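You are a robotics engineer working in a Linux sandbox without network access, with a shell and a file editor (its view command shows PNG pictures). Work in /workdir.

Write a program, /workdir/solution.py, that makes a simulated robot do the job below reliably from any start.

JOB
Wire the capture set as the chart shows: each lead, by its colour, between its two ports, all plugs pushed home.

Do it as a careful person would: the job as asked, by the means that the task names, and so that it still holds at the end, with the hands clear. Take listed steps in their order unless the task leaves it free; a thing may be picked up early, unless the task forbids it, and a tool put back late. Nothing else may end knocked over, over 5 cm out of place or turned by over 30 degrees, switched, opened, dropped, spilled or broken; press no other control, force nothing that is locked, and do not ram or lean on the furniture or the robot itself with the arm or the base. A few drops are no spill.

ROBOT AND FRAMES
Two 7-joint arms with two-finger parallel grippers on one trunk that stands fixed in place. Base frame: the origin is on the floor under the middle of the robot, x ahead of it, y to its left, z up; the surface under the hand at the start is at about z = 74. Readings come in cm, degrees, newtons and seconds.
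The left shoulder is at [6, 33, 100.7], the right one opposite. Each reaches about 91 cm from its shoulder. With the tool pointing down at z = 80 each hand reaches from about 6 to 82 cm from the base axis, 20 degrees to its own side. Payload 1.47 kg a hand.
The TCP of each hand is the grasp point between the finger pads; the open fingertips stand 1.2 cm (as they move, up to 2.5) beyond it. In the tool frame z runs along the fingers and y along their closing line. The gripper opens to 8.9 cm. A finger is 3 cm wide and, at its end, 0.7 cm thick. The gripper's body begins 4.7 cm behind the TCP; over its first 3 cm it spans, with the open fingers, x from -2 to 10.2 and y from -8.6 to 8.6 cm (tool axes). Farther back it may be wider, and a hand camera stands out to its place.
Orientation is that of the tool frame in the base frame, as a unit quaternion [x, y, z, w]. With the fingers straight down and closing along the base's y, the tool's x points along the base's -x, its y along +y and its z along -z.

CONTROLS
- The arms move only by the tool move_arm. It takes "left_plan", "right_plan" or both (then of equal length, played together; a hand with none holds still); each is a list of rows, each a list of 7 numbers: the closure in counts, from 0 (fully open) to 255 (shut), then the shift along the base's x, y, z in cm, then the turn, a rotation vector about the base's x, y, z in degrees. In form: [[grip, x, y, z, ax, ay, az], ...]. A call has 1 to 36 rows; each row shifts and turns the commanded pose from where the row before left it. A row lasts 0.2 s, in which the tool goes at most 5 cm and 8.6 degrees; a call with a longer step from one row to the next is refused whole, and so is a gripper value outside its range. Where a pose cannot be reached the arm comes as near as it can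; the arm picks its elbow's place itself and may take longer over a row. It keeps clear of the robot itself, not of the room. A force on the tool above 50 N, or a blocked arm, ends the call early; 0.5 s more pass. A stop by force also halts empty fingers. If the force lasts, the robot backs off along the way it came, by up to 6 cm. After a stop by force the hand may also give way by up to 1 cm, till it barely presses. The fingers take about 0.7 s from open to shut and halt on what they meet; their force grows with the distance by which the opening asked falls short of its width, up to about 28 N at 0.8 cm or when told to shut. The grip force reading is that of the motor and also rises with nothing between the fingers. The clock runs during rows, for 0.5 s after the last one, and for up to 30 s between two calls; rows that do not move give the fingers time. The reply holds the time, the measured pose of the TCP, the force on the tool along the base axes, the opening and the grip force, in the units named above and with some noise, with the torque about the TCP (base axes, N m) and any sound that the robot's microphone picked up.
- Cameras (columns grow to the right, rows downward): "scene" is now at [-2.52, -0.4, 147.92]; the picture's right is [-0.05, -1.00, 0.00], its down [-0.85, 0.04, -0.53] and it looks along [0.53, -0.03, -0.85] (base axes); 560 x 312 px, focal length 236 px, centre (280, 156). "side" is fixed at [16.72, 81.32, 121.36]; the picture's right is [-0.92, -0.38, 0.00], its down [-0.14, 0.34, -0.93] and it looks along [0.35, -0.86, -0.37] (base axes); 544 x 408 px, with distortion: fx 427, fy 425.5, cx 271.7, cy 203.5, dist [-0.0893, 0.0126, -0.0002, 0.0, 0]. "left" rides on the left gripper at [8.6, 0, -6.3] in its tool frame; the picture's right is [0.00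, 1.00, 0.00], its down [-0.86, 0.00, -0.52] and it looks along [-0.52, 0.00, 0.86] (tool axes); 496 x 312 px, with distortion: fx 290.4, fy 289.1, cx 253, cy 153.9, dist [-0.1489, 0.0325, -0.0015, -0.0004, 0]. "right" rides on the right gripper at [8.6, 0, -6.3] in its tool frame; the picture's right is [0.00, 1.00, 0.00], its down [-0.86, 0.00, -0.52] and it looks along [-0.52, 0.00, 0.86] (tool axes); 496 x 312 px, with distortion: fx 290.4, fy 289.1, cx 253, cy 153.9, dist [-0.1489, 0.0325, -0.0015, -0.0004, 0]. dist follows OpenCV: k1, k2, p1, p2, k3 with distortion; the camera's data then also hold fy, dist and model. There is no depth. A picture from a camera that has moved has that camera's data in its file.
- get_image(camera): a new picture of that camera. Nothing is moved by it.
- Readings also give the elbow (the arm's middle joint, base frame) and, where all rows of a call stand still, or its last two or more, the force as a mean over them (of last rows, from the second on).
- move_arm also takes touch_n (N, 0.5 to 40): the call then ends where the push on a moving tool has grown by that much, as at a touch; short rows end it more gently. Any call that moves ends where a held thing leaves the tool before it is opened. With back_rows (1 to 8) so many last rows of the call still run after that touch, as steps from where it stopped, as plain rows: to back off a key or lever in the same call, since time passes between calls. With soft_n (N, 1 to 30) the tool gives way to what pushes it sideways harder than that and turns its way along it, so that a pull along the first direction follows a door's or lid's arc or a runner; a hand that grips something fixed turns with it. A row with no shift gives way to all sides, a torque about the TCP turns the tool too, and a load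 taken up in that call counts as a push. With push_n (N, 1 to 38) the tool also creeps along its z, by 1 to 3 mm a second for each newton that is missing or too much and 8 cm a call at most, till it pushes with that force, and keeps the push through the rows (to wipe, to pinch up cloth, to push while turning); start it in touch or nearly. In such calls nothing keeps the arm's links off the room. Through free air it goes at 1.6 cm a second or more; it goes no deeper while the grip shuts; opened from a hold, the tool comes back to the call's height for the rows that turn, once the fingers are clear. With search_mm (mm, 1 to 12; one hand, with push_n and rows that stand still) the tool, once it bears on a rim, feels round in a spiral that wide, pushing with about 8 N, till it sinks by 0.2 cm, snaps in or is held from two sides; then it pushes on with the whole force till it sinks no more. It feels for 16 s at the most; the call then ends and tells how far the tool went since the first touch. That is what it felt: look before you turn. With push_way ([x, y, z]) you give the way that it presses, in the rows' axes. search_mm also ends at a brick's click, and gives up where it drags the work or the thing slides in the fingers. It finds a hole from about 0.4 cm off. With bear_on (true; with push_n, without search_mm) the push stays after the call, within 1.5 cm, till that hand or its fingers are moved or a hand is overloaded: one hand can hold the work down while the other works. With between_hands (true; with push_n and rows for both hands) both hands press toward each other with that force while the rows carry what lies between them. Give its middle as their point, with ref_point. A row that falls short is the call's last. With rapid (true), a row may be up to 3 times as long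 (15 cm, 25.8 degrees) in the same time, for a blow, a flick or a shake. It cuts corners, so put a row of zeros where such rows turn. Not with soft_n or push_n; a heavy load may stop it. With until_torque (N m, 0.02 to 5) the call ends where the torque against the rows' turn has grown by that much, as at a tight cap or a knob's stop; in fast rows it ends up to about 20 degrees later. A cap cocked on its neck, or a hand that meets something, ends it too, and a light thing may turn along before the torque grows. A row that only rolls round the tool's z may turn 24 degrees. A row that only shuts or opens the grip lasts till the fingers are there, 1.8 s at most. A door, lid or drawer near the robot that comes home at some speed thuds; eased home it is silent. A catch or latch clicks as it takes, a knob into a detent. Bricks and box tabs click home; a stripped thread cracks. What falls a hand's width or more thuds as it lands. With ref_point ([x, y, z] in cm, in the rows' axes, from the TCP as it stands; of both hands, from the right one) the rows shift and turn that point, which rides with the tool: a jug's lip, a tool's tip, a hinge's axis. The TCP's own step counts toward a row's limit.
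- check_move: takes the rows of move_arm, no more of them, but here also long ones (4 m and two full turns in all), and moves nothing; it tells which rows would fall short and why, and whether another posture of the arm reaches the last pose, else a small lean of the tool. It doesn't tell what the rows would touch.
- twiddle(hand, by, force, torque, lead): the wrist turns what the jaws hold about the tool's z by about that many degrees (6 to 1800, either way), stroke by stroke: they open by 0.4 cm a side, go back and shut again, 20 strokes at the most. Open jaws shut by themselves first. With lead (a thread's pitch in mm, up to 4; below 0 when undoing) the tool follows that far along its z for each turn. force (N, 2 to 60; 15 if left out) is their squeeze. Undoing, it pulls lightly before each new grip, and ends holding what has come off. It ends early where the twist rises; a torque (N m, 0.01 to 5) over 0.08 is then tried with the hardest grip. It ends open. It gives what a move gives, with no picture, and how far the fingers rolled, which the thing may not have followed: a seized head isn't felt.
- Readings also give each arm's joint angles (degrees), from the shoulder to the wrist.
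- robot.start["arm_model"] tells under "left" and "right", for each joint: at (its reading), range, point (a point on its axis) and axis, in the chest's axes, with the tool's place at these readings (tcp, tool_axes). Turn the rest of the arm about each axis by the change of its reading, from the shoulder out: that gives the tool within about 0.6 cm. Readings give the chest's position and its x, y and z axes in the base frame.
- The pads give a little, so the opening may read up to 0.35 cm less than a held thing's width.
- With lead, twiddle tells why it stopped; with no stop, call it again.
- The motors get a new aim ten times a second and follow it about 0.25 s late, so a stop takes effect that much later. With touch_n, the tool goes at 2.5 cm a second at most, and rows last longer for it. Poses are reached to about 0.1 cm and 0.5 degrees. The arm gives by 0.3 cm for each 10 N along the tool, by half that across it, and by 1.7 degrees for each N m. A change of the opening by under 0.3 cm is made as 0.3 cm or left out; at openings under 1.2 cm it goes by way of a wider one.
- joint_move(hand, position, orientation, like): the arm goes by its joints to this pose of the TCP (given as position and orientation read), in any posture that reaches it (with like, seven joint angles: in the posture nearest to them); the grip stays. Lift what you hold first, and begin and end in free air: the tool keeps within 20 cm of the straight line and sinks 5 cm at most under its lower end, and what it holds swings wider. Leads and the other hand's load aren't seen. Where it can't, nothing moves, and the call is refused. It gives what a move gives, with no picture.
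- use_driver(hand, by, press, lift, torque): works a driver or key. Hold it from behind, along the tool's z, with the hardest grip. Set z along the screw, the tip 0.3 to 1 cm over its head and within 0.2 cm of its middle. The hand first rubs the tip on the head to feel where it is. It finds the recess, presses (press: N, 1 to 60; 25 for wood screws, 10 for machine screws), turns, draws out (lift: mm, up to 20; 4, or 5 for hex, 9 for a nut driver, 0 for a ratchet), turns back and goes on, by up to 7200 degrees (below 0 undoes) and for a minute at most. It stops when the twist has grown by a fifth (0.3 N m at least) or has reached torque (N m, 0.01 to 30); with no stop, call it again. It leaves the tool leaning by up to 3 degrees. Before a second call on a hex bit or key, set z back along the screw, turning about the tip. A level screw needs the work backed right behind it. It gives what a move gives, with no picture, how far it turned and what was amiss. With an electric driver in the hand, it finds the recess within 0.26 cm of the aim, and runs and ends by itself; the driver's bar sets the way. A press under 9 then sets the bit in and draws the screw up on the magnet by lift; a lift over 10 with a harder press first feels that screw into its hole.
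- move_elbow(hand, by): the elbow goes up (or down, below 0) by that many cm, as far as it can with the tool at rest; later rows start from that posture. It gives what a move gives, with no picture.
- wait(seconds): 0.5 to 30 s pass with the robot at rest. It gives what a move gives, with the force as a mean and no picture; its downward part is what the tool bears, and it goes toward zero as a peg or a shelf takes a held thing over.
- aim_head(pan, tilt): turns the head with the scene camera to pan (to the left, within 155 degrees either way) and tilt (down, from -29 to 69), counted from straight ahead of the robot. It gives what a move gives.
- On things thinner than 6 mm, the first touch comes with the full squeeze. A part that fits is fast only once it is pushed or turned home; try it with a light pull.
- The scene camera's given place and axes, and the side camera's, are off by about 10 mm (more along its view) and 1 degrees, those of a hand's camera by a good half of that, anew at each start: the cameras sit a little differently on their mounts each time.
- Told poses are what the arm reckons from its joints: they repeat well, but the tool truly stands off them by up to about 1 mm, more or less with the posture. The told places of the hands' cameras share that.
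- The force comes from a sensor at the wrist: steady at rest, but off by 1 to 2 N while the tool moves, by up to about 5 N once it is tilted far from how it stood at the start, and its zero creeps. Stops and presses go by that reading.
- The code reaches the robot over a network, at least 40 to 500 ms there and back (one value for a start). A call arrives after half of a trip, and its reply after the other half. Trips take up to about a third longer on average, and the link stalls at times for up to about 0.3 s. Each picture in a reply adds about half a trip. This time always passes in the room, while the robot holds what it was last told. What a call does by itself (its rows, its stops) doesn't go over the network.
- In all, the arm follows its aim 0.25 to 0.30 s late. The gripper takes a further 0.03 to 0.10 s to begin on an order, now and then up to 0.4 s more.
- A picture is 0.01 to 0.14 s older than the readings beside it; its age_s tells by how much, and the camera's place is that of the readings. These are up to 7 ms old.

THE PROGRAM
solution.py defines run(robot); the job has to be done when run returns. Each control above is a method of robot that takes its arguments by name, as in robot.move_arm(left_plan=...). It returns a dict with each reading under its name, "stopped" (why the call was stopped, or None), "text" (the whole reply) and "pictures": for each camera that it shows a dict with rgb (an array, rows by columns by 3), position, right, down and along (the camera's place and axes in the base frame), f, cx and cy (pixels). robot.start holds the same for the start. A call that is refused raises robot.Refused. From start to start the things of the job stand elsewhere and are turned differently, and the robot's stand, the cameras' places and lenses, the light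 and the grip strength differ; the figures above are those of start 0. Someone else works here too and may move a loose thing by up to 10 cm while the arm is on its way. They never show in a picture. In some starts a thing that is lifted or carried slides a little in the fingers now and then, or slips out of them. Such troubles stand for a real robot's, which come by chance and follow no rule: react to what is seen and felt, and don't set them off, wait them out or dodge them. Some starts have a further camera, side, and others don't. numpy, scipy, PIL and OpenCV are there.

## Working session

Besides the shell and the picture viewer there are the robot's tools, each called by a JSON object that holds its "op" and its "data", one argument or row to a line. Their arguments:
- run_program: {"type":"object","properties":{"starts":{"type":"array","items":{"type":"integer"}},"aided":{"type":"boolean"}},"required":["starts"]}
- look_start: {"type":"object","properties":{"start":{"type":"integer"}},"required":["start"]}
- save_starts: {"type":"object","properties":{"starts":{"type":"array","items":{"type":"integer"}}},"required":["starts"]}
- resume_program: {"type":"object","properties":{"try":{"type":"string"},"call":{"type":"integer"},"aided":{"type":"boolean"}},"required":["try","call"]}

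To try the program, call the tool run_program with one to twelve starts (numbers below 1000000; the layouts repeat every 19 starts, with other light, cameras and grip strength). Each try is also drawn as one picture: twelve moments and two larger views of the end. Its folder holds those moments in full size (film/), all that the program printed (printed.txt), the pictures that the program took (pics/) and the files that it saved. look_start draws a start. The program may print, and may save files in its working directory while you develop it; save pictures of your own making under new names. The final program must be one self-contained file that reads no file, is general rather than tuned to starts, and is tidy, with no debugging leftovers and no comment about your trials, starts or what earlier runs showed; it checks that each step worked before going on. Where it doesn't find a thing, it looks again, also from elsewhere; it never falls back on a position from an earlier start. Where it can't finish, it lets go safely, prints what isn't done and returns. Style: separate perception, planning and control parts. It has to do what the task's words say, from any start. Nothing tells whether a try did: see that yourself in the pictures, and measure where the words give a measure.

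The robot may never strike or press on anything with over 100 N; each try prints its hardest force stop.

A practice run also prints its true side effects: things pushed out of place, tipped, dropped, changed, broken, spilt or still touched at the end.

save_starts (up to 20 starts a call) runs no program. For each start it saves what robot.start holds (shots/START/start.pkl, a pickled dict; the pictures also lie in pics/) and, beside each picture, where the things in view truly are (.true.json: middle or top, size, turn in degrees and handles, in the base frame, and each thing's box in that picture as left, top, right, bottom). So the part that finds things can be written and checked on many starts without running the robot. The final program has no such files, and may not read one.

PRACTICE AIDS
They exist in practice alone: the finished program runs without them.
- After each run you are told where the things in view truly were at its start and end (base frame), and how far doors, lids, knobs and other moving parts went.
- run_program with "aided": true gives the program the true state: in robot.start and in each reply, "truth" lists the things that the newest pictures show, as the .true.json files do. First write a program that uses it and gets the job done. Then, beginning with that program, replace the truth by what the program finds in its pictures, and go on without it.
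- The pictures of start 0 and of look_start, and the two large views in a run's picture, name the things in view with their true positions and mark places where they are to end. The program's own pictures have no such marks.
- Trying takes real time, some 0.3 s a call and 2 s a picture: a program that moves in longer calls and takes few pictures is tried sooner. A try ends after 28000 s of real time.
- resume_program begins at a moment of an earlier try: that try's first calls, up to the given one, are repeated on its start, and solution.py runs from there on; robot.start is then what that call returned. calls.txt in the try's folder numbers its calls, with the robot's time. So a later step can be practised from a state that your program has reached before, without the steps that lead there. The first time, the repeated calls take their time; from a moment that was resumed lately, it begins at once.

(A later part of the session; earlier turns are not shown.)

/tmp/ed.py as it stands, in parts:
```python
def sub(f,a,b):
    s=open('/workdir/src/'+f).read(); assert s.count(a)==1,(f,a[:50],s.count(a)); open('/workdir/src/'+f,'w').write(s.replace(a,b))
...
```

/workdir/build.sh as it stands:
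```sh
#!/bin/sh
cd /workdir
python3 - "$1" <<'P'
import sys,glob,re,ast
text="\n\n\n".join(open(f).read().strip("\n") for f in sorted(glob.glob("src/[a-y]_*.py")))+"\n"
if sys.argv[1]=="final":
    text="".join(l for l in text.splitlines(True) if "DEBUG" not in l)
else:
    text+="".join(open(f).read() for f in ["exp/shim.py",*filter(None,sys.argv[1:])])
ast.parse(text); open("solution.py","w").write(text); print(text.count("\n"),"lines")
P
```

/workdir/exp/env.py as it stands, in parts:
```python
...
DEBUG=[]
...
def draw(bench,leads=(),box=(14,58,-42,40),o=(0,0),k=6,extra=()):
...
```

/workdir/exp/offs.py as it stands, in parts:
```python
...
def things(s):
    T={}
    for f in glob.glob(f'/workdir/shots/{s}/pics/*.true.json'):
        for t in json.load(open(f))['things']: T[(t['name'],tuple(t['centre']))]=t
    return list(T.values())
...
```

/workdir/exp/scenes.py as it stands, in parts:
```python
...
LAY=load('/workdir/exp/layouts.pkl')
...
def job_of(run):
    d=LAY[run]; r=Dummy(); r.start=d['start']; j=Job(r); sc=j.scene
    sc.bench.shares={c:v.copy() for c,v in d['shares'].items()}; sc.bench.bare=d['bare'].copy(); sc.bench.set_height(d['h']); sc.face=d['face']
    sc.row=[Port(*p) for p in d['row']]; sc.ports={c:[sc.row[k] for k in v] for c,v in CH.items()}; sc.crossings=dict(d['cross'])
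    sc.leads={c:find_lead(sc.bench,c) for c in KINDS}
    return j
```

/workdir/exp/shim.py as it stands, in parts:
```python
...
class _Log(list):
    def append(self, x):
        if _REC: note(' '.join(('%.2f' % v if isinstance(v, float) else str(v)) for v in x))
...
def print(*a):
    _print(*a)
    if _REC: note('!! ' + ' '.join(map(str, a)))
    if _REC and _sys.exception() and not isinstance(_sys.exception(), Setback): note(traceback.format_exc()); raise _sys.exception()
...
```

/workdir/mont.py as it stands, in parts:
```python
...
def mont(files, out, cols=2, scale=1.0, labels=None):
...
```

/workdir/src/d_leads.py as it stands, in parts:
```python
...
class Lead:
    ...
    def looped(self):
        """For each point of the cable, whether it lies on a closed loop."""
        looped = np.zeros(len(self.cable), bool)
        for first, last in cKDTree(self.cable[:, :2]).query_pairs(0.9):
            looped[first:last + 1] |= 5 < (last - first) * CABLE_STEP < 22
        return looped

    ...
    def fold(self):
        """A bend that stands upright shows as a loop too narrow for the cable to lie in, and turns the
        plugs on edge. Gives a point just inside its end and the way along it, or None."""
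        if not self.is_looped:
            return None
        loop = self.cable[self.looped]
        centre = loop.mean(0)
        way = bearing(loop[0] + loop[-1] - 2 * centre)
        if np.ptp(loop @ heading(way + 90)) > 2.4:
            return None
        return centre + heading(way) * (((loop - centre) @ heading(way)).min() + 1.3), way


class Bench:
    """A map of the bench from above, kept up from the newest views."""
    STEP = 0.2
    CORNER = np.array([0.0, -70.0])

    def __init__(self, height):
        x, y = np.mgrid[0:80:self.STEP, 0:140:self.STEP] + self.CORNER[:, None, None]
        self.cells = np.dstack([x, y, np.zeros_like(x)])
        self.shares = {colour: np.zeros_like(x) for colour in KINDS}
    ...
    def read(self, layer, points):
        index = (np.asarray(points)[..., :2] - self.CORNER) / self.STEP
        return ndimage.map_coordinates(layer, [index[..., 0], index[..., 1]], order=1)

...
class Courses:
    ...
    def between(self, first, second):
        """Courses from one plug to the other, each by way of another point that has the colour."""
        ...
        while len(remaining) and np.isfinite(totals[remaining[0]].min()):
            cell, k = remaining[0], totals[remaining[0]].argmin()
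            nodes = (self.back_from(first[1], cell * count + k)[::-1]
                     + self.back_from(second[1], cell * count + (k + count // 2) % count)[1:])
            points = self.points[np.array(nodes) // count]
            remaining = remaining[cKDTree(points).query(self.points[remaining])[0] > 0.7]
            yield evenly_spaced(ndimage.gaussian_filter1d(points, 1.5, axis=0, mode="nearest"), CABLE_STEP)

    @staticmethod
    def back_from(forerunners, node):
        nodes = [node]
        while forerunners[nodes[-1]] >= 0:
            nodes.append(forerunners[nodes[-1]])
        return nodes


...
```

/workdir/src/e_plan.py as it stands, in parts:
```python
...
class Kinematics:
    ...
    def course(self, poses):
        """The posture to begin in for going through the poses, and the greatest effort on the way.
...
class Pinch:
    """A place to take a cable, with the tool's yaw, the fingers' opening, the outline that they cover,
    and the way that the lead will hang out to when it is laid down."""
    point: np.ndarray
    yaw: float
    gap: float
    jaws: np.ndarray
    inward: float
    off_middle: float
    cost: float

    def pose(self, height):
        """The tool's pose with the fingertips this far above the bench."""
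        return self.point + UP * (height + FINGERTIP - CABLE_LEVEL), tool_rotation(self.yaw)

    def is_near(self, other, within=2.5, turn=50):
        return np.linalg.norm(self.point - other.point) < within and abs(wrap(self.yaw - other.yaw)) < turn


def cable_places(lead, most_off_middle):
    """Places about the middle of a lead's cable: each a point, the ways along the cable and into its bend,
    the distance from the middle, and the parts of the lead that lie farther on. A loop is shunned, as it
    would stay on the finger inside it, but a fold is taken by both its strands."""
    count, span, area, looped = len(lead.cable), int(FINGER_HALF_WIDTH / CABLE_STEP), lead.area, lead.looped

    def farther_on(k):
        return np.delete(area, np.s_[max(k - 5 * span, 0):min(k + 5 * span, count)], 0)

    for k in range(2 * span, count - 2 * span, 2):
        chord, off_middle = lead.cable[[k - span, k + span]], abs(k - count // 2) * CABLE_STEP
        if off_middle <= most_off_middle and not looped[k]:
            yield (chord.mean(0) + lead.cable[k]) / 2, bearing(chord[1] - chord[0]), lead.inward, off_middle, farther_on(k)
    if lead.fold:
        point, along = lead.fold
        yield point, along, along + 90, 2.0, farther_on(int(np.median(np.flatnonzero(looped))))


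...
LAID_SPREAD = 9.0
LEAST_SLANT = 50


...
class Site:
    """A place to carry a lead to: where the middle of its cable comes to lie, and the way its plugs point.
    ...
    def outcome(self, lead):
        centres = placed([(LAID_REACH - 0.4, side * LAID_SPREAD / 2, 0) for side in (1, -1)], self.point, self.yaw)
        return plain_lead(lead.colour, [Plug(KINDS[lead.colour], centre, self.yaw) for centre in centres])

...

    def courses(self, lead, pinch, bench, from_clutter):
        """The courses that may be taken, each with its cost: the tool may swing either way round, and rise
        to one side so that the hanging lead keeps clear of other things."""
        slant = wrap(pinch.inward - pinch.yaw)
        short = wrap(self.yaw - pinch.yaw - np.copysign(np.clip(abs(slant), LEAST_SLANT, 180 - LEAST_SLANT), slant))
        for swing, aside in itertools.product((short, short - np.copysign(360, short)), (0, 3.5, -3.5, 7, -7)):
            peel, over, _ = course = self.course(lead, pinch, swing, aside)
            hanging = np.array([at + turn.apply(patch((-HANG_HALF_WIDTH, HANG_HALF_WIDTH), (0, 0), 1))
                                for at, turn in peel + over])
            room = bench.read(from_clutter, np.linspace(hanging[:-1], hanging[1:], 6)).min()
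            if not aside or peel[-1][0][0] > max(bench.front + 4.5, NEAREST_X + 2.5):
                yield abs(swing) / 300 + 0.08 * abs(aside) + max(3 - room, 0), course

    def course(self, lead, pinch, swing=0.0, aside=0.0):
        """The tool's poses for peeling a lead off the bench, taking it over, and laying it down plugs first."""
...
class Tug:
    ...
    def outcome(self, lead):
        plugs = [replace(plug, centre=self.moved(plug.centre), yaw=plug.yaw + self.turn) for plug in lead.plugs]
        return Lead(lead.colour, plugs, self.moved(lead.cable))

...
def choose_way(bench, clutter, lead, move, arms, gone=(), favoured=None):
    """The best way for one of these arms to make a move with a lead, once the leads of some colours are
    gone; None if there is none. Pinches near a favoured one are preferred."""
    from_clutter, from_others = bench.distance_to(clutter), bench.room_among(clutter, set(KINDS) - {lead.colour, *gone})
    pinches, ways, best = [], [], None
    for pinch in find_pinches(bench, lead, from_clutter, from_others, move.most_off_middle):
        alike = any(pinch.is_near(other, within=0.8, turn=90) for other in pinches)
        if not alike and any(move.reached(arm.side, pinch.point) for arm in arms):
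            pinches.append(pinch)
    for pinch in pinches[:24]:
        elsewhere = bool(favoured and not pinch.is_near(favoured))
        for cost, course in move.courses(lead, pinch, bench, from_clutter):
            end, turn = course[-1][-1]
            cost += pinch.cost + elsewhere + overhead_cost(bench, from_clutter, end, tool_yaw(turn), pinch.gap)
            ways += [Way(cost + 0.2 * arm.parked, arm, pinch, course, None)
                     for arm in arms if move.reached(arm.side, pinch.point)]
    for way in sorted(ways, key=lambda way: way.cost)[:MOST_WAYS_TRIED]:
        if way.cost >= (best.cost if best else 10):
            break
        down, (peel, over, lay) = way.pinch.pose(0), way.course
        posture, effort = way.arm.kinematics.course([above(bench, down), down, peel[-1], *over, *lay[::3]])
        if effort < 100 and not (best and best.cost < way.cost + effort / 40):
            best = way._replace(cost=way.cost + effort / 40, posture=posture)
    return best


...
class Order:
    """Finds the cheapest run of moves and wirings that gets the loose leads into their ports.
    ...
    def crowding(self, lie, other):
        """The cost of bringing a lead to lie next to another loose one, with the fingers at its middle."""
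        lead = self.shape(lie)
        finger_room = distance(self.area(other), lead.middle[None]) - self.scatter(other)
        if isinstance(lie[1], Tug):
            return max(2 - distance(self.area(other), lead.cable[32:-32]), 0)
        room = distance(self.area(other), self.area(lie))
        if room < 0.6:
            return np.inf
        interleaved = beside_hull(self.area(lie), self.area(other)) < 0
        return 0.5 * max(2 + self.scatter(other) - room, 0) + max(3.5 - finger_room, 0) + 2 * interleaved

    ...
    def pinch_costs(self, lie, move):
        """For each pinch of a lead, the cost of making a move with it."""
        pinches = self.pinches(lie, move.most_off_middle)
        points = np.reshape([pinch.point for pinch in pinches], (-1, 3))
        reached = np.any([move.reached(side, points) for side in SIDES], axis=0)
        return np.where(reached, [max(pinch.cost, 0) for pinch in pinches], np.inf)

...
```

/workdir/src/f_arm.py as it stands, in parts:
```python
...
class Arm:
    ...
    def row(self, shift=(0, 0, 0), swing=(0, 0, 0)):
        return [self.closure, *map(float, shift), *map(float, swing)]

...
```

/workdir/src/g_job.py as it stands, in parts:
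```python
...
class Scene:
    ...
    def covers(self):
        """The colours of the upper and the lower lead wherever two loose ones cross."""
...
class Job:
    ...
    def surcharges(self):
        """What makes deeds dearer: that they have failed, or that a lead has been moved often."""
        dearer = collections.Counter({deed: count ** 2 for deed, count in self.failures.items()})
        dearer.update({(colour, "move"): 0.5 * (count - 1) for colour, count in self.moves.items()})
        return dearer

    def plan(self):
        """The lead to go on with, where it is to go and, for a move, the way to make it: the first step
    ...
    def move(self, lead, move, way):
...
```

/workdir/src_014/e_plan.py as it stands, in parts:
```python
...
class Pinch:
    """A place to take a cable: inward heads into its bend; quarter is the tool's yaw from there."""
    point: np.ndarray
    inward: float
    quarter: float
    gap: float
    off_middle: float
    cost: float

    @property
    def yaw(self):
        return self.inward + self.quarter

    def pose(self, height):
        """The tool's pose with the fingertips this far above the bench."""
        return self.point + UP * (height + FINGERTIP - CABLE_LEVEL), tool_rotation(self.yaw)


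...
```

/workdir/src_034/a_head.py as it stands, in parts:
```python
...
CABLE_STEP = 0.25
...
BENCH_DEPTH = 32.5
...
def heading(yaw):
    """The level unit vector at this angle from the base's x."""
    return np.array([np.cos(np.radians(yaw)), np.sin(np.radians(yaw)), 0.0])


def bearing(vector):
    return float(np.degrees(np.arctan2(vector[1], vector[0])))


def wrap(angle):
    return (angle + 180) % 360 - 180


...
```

```bash
cd /workdir; python3 - <<'E'
exec(open('/tmp/ed.py').read())
between('d_leads.py','''        if not self.is_looped:
            return None
        loop''','class Bench:','''        loop = self.cable[self.looped]
        if not 0 < len(loop) * CABLE_STEP < 17:
            return None
        centre = loop.mean(0)
        way = bearing(loop[0] + loop[-1] - 2 * centre)
        if np.ptp(loop @ heading(way + 90)) > 2.2:
            return None
        return centre + heading(way) * (((loop - centre) @ heading(way)).min() + 1.3), way


''')
sub('e_plan.py','''    def courses(self, lead, pinch, bench, from_clutter):
        """The courses that may be taken''','''    @staticmethod
    def awkwardness(pinch):
        return 0.025 * max(abs(abs(wrap(pinch.inward - pinch.yaw)) - 90) - 25, 0)

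    def courses(self, lead, pinch, bench, from_clutter):
        """The courses that may be taken''')
sub('e_plan.py','''    def courses(self, lead, pinch, bench, from_clutter):
        poses = [''','''    @staticmethod
    def awkwardness(pinch):
        return 0.0

    def courses(self, lead, pinch, bench, from_clutter):
        poses = [''')
sub('e_plan.py','''[max(pinch.cost, 0) for pinch in pinches]''','''[max(pinch.cost, 0) + move.awkwardness(pinch) for pinch in pinches]''')
sub('e_plan.py','''        elsewhere = bool(favoured and not pinch.is_near(favoured))
''','''        taking = pinch.cost + move.awkwardness(pinch) + bool(favoured and not pinch.is_near(favoured))
''')
sub('e_plan.py','cost += pinch.cost + elsewhere + overhead_cost','cost += taking + overhead_cost')
E
(SRC=src_034 python3 /tmp/t1.py > /tmp/t1_old.txt 2>&1 &  python3 /tmp/t1.py > /tmp/t1_new.txt 2>&1; wait); paste -d'\n' /tmp/t1_old.txt /tmp/t1_new.txt | cut -c1-190
```

```text
L0 19.03 5987 o@32,-22,-90 y@27,1,0 Y G o@27,17,0 O b@27,17,0 B 7.9s ('right', 1.25, 1.3) []
L0 19.03 5987 o@32,-22,-90 y@27,1,0 Y G o@27,17,0 O b@27,17,0 B 7.9s ('right', 1.25, 1.3) []
L2 13.61 1970 y@27,-53,90 b~-30,4 b@22,5,0 G B o@22,3,0 O y@22,-7,0 Y 7.4s ('right', 0.25, 0.64) []
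L2 13.61 1889 y@27,-53,90 b~-30,4 b@22,5,0 G B o@22,3,0 O y@22,-7,0 Y 8.3s ('right', 0.25, 0.64) []
L4 16.83 10292 g@27,-17,-90 o@22,12,0 b@22,-8,0 Y O b@22,12,0 B g@22,2,0 G 10.6s ('right', 0.25, 1.78) []
L4 16.83 10236 g@27,-17,-90 o@22,12,0 b@22,-8,0 Y O b@22,12,0 B g@22,2,0 G 11.9s ('right', 0.25, 1.78) []
L5 12.27 7945 o@27,-17,-90 g@22,2,0 b@22,18,0 G y~30,4 y@22,2,0 B o@22,18,0 O y@22,8,0 Y 9.6s ('right', 0.25, 1.28) []
L5 13.19 9456 o@27,-17,-90 g@22,2,0 b@22,18,0 G y~30,4 y@22,2,0 B o@22,18,0 O y@22,8,0 Y 11.0s ('right', 0.25, 1.28) []
L7 11.9 3204 g@36,-17,-90 y@32,14,0 o@32,28,0 Y o@32,24,0 O b@32,22,0 g@32,2,0 G B 7.4s ('right', 1.0, 4.12) []
L7 12.86 4154 g@36,-17,-90 y@32,14,0 o@32,28,0 Y o@32,24,0 O b@32,22,0 g@32,2,0 G B 10.0s ('right', 1.0, 4.12) []
L10 11.57 1987 y@27,-53,90 g@22,-11,0 O b~-16,4 b@22,7,0 G B y@22,-7,0 Y 8.9s ('right', 0.75, 2.42) []
L10 11.68 1922 y@27,-53,90 g@22,-11,0 O b~-16,4 b@22,7,0 G B y@22,-7,0 Y 8.9s ('right', 0.75, 2.49) []
L11 10.95 2047 y@37,-36,-90 b@32,5,0 G B o@32,-1,0 O y@32,-11,0 Y 5.9s ('right', 0.75, 0.74) []
L11 10.95 2047 y@37,-36,-90 b@32,5,0 G B o@32,-1,0 O y@32,-11,0 Y 6.5s ('right', 0.75, 0.74) []
L12 12.0 1944 g@30,-22,-90 y@27,-48,90 b~30,0 o@22,19,0 O b@22,7,0 B y@22,-1,0 Y g@22,-3,0 G 7.7s ('right', 2.75, 2.46) []
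L12 14.8 2750 g@30,-22,-90 b~30,0 y@27,-48,90 o@22,19,0 O b@22,7,0 B y@22,-1,0 Y g@22,-3,0 G 11.1s ('right', 2.75, 3.44) []
L14 17.85 1785 o~-30,0 o@30,-23,-90 b@26,-53,90 y@22,-6,0 Y G o@22,16,0 O b@22,12,0 B 8.4s ('right', 10.25, 2.0) []
L14 19.85 2104 o~-30,0 o@30,-23,-90 b@26,-53,90 y@22,-6,0 Y G o@22,16,0 O b@22,12,0 B 9.0s ('right', 10.25, 2.0) []
L15 6.07 369 y@32,-15,-90 o@27,19,0 O b@27,17,0 G B y@27,3,0 Y 3.6s ('right', 0.25, 0.85) []
L15 6.07 334 y@32,-15,-90 o@27,19,0 O b@27,17,0 G B y@27,3,0 Y 4.1s ('right', 0.25, 0.85) []
L16 8.56 1544 y@27,-3,0 g@32,-22,-90 o@27,15,0 O b@27,13,0 B Y g@27,-7,0 G 6.4s ('left', 1.75, 0.77) []
L16 10.44 5265 y@32,-22,-90 g@27,19,0 b@27,7,0 g@27,-13,0 b@27,15,0 B o@27,9,0 G O y@27,-1,0 Y 11.4s ('right', 1.75, 1.5) []
L18 17.47 4603 o~30,0 y~-30,0 y@37,-17,-90 b@32,24,0 g@32,-8,0 b@32,20,0 B o@32,14,0 G O y@32,4,0 Y 15.1s ('left', 7.25, 1.83) []
L18 17.47 4603 o~30,0 y~-30,0 y@37,-17,-90 b@32,24,0 g@32,-8,0 b@32,20,0 B o@32,14,0 G O y@32,4,0 Y 15.5s ('left', 7.25, 1.83) []
L1 8.68 1380 g@32,-47,90 o@27,14,0 y@27,0,0 O b@27,18,0 B Y g@27,-2,0 G 6.2s ('right', 0.0, 1.07) []
L1 9.69 2126 g@32,-47,90 o@27,14,0 y@27,0,0 O b@27,18,0 B Y g@27,-2,0 G 6.7s ('right', 0.0, 1.07) []
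L8 10.23 1146 b@26,-52,90 o@30,-24,-90 y@22,-10,0 Y g@22,-12,0 o@22,10,0 O b@22,8,0 G B 5.5s ('right', 0.0, 0.67) []
L8 13.42 1774 b@26,-52,90 o@30,-24,-90 y@22,-10,0 Y g@22,-12,0 o@22,10,0 O b@22,8,0 G B 7.2s ('right', 0.0, 0.67) []
```

```bash
cd /workdir; rm -rf /tmp/srcx; mkdir srcx; cp src/*.py srcx/; sed -i 's/+ 2 \* interleaved/+ 6 * interleaved/' srcx/e_plan.py; SRC=srcx python3 - <<'E'
exec(open('/workdir/exp/scenes.py').read())
print(list(LAY))
ims=[]
for run in LAY:
    if int(run.split('t')[-1])%19 not in (8,14,12,16): continue
    j=job_of(run); sc=j.scene; sc.bench.front=sc.face-BENCH_DEPTH; DEBUG.clear()
    sc.look_at_crossing=lambda *a:set()
    l,m,w=j.plan(); print(run,DEBUG[-1])
    o=Order(sc.bench,sc.leads,sc.ports,sc.row,sc.clutter,sc.covers(),j.surcharges())
    print([ (*s.point[:2].round().tolist(),s.yaw) for s in o.sites if s.yaw])
    ims.append(draw(sc.bench,sc.leads.values(),box=(14,58,-60,45),o=(sc.face-55,sc.row[0].place[1]-28.45),k=7,extra=[(s.outcome(l).cable,(120,120,120)) for s in o.sites if s.yaw]))
mont(ims,'/workdir/v/a.png',2,1.0)
E
grep -l "" runs/0[23]*/notes.txt | while read f; do n=$(grep -E "== MOVE" $f | grep -cE ",-?90$"); [ $n -ge 2 ] && echo $f $(grep -E "== MOVE" $f | grep -E ",-?90$" | awk '{print $5}'); done
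```

```text
['024_start19', '024_start21', '024_start23', '024_start24', '024_start26', '024_start29', '024_start30', '024_start31', '024_start33', '024_start34', '024_start35', '024_start37', '020_start1', '020_start8']
024_start31 (16.94, 4154, 'b~30,0 o@30,-22,-90 g@22,1,0 G Y o@22,19,0 O b@22,17,0 B')
[(27.0, -15.0, -90), (27.0, -18.0, -90), (30.0, -22.0, -90), (27.0, -48.0, 90)]
024_start33 (22.32, 2186, 'o~-30,0 o@28,-20,-90 y@22,0,0 Y G o@22,16,0 O b@22,12,0 B')
[(28.0, -20.0, -90), (30.0, -23.0, -90), (26.0, -48.0, 90), (26.0, -53.0, 90)]
024_start35 (10.44, 4989, 'y@32,-22,-90 g@27,19,0 b@27,7,0 g@27,-13,0 b@27,15,0 B o@27,9,0 G O y@27,-1,0 Y')
[(32.0, -19.0, -90), (32.0, -22.0, -90), (32.0, -26.0, -90), (32.0, -43.0, 90), (32.0, -47.0, 90), (32.0, -52.0, 90)]
020_start8 (14.99, 3362, 'b@26,-48,90 y@22,-18,0 O Y g@22,-12,0 b@22,8,0 G B')
[(30.0, -24.0, -90), (26.0, -48.0, 90), (26.0, -52.0, 90), (26.0, -57.0, 90)]
runs/026_start43/notes.txt g@27,-17,-90 g@27,-17,-90 g@27,-17,-90
runs/026_start44/notes.txt y@32,-24,-90 b@32,-24,-90
runs/026_start48/notes.txt y@26,-52,90 g@26,-57,90
runs/026_start50/notes.txt g@30,-21,-90 g@30,-21,-90 g@27,-47,90 g@30,-21,-90 y@27,-47,90
runs/026_start52/notes.txt o@30,-22,-90 b@27,-52,90
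runs/027_start67/notes.txt y@27,-53,90 b@27,-49,90
runs/027_start69/notes.txt g@30,-21,-90 g@30,-21,-90 g@30,-21,-90 y@27,-47,90
runs/032_start1019/notes.txt g@29,-22,-90 g@26,-48,90 y@29,-22,-90
runs/032_start1053/notes.txt b@26,-48,90 b@26,-48,90
runs/032_start1067/notes.txt g@26,-48,90 g@26,-48,90
runs/034_start2021/notes.txt g@37,-16,-90 g@37,-16,-90
runs/034_start2022/notes.txt b@27,-48,90 o@30,-24,-90
runs/034_start2026/notes.txt b@27,-48,90 b@30,-22,-90 b@27,-48,90 o@30,-22,-90
runs/034_start2028/notes.txt o@30,-23,-90 o@27,-53,90 b@30,-23,-90
```

View /workdir/v/a.png

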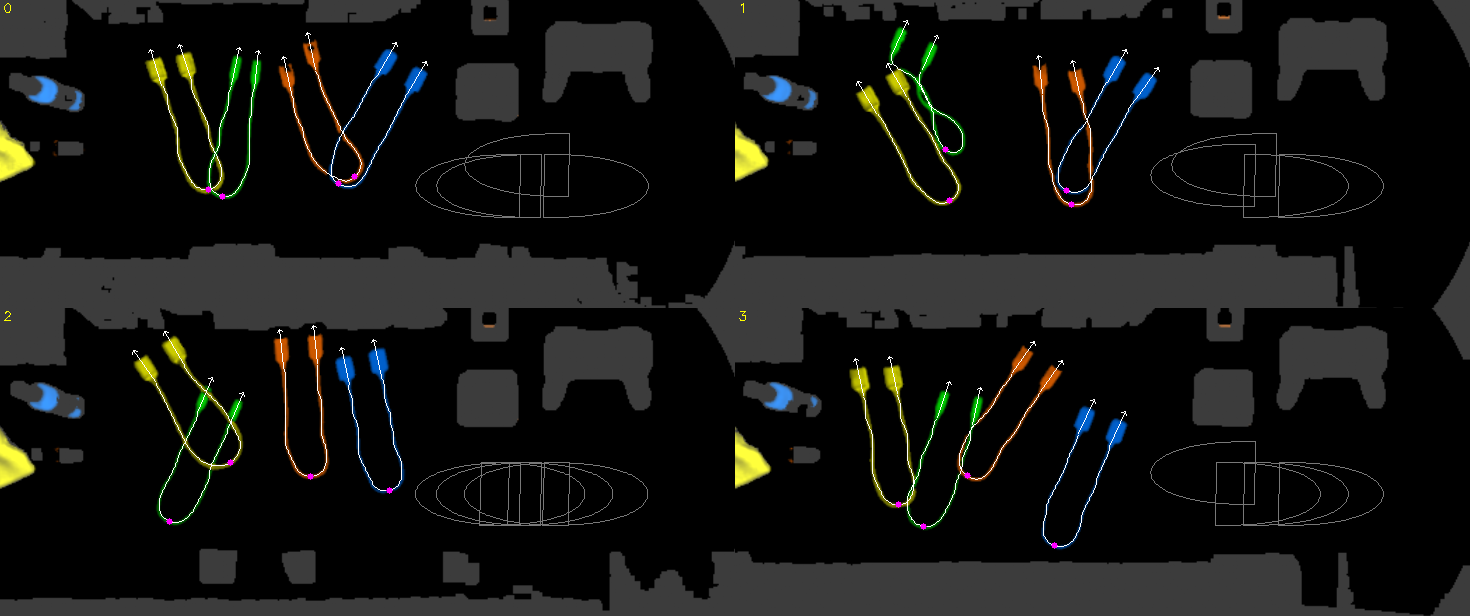

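```bash
cd /workdir; rm -rf srcx; python3 - <<'E'
exec(open('/tmp/ed.py').read())
between('e_plan.py','''        """The courses that may be taken''','''            hanging = np.array(''','''        """The courses that may be taken, each with its cost: the tool may swing either way round, and rise
        to one side so that the hanging lead keeps clear of other things. A lead that is laid aslant to the
        fingers veers, and is aimed the other way by as much."""
        slant = wrap(pinch.inward - pinch.yaw)
        askew = np.clip(slant - np.copysign(90, slant), -MOST_ASKEW, MOST_ASKEW)
        aim = Site(self.point, self.yaw - 0.18 * askew)
        short = wrap(aim.yaw - pinch.yaw - np.copysign(90, slant) - askew)
        for swing, aside in itertools.product((short, short - np.copysign(360, short)), (0, 3.5, -3.5, 7, -7)):
            peel, over, _ = course = aim.course(lead, pinch, swing, aside)
''')
sub('e_plan.py','LEAST_SLANT = 50\n','MOST_ASKEW = 40\n')
sub('e_plan.py','''        chord, off_middle = lead.cable[[k - span, k + span]], abs(k - count // 2) * CABLE_STEP
        if off_middle <= most_off_middle and not looped[k]:
            yield (chord.mean(0) + lead.cable[k]) / 2, bearing(chord[1] - chord[0]), lead.inward, off_middle, farther_on(k)
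''','''        before, here, after = lead.cable[[k - span, k, k + span]]
        off_middle = abs(k - count // 2) * CABLE_STEP
        if off_middle <= most_off_middle and not looped[k]:
            yield (before + 2 * here + after) / 4, bearing(after - before), lead.inward, off_middle, farther_on(k)
''')
E
python3 - <<'E'
exec(open('/tmp/ed.py').read())
between('e_plan.py','''    @staticmethod
    def awkwardness(pinch):
        return 0.025''','''    def courses(self, lead, pinch, bench, from_clutter):
        """The courses''','''    @staticmethod
    def awkwardness(pinch):
        return 0.025 * max(abs(pinch.askew) - 25, 0)

''')
sub('e_plan.py','''        slant = wrap(pinch.inward - pinch.yaw)
        askew = np.clip(slant - np.copysign(90, slant), -MOST_ASKEW, MOST_ASKEW)
        aim = Site(self.point, self.yaw - 0.18 * askew)
        short = wrap(aim.yaw - pinch.yaw - np.copysign(90, slant) - askew)
''','''        askew = np.clip(pinch.askew, -MOST_ASKEW, MOST_ASKEW)
        aim = Site(self.point, self.yaw - 0.18 * askew)
        short = wrap(aim.yaw - pinch.inward + pinch.askew - askew)
''')
sub('e_plan.py','''    def pose(self, height):
        """The tool's pose with the fingertips''','''    @property
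    def askew(self):
        """By how much the way into the bend is off the fingers' closing line."""
        return (self.inward - self.yaw) % 180 - 90

    def pose(self, height):
        """The tool's pose with the fingertips''')
sub('e_plan.py','''    and the way that the lead will hang out to when it is laid down."""''','''    and the way from there into the cable's bend."""''')
import numpy as np
wrap=lambda a:(a+180)%360-180
for inward,yaw in ((10,130),(10,-50),(100,-70),(100,80),(-30,-10),(-30,175)):
    s=wrap(inward-yaw); old=wrap(0-yaw-np.copysign(np.clip(abs(s),50,130),s)); a=(inward-yaw)%180-90
    print(s,a,s-np.copysign(90,s),old,wrap(0-inward+a-np.clip(a,-40,40)))
E
./build.sh final; python3 exp/lint.py; python3 /tmp/t1.py 020_start8 024_start31 024_start34; ./build.sh; rm -rf src_039; cp -r src src_039
```

```text
-120 -30 -30.0 -10.0 -10
60 -30 -30.0 -10.0 -10
170 80 80.0 -60.0 -60
20 -70 -70.0 -130.0 -130
-20 70 70.0 60.0 60
155 65 65.0 55.0 55
2115 lines
unused local awkwardness pinch
unused local courses lead
unused local courses bench
unused local courses from_clutter
unused local way_back lead
undefined set()
L8 13.42 1774 b@26,-52,90 o@30,-24,-90 y@22,-10,0 Y g@22,-12,0 o@22,10,0 O b@22,8,0 G B 7.2s ('right', 0.0, 0.67) []
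L12 14.8 2750 g@30,-22,-90 b~30,0 y@27,-48,90 o@22,19,0 O b@22,7,0 B y@22,-1,0 Y g@22,-3,0 G 7.2s ('right', 2.75, 4.6) []
L15 6.07 334 y@32,-15,-90 o@27,19,0 O b@27,17,0 G B y@27,3,0 Y 2.7s ('right', 0.25, 0.75) []
2202 lines
```

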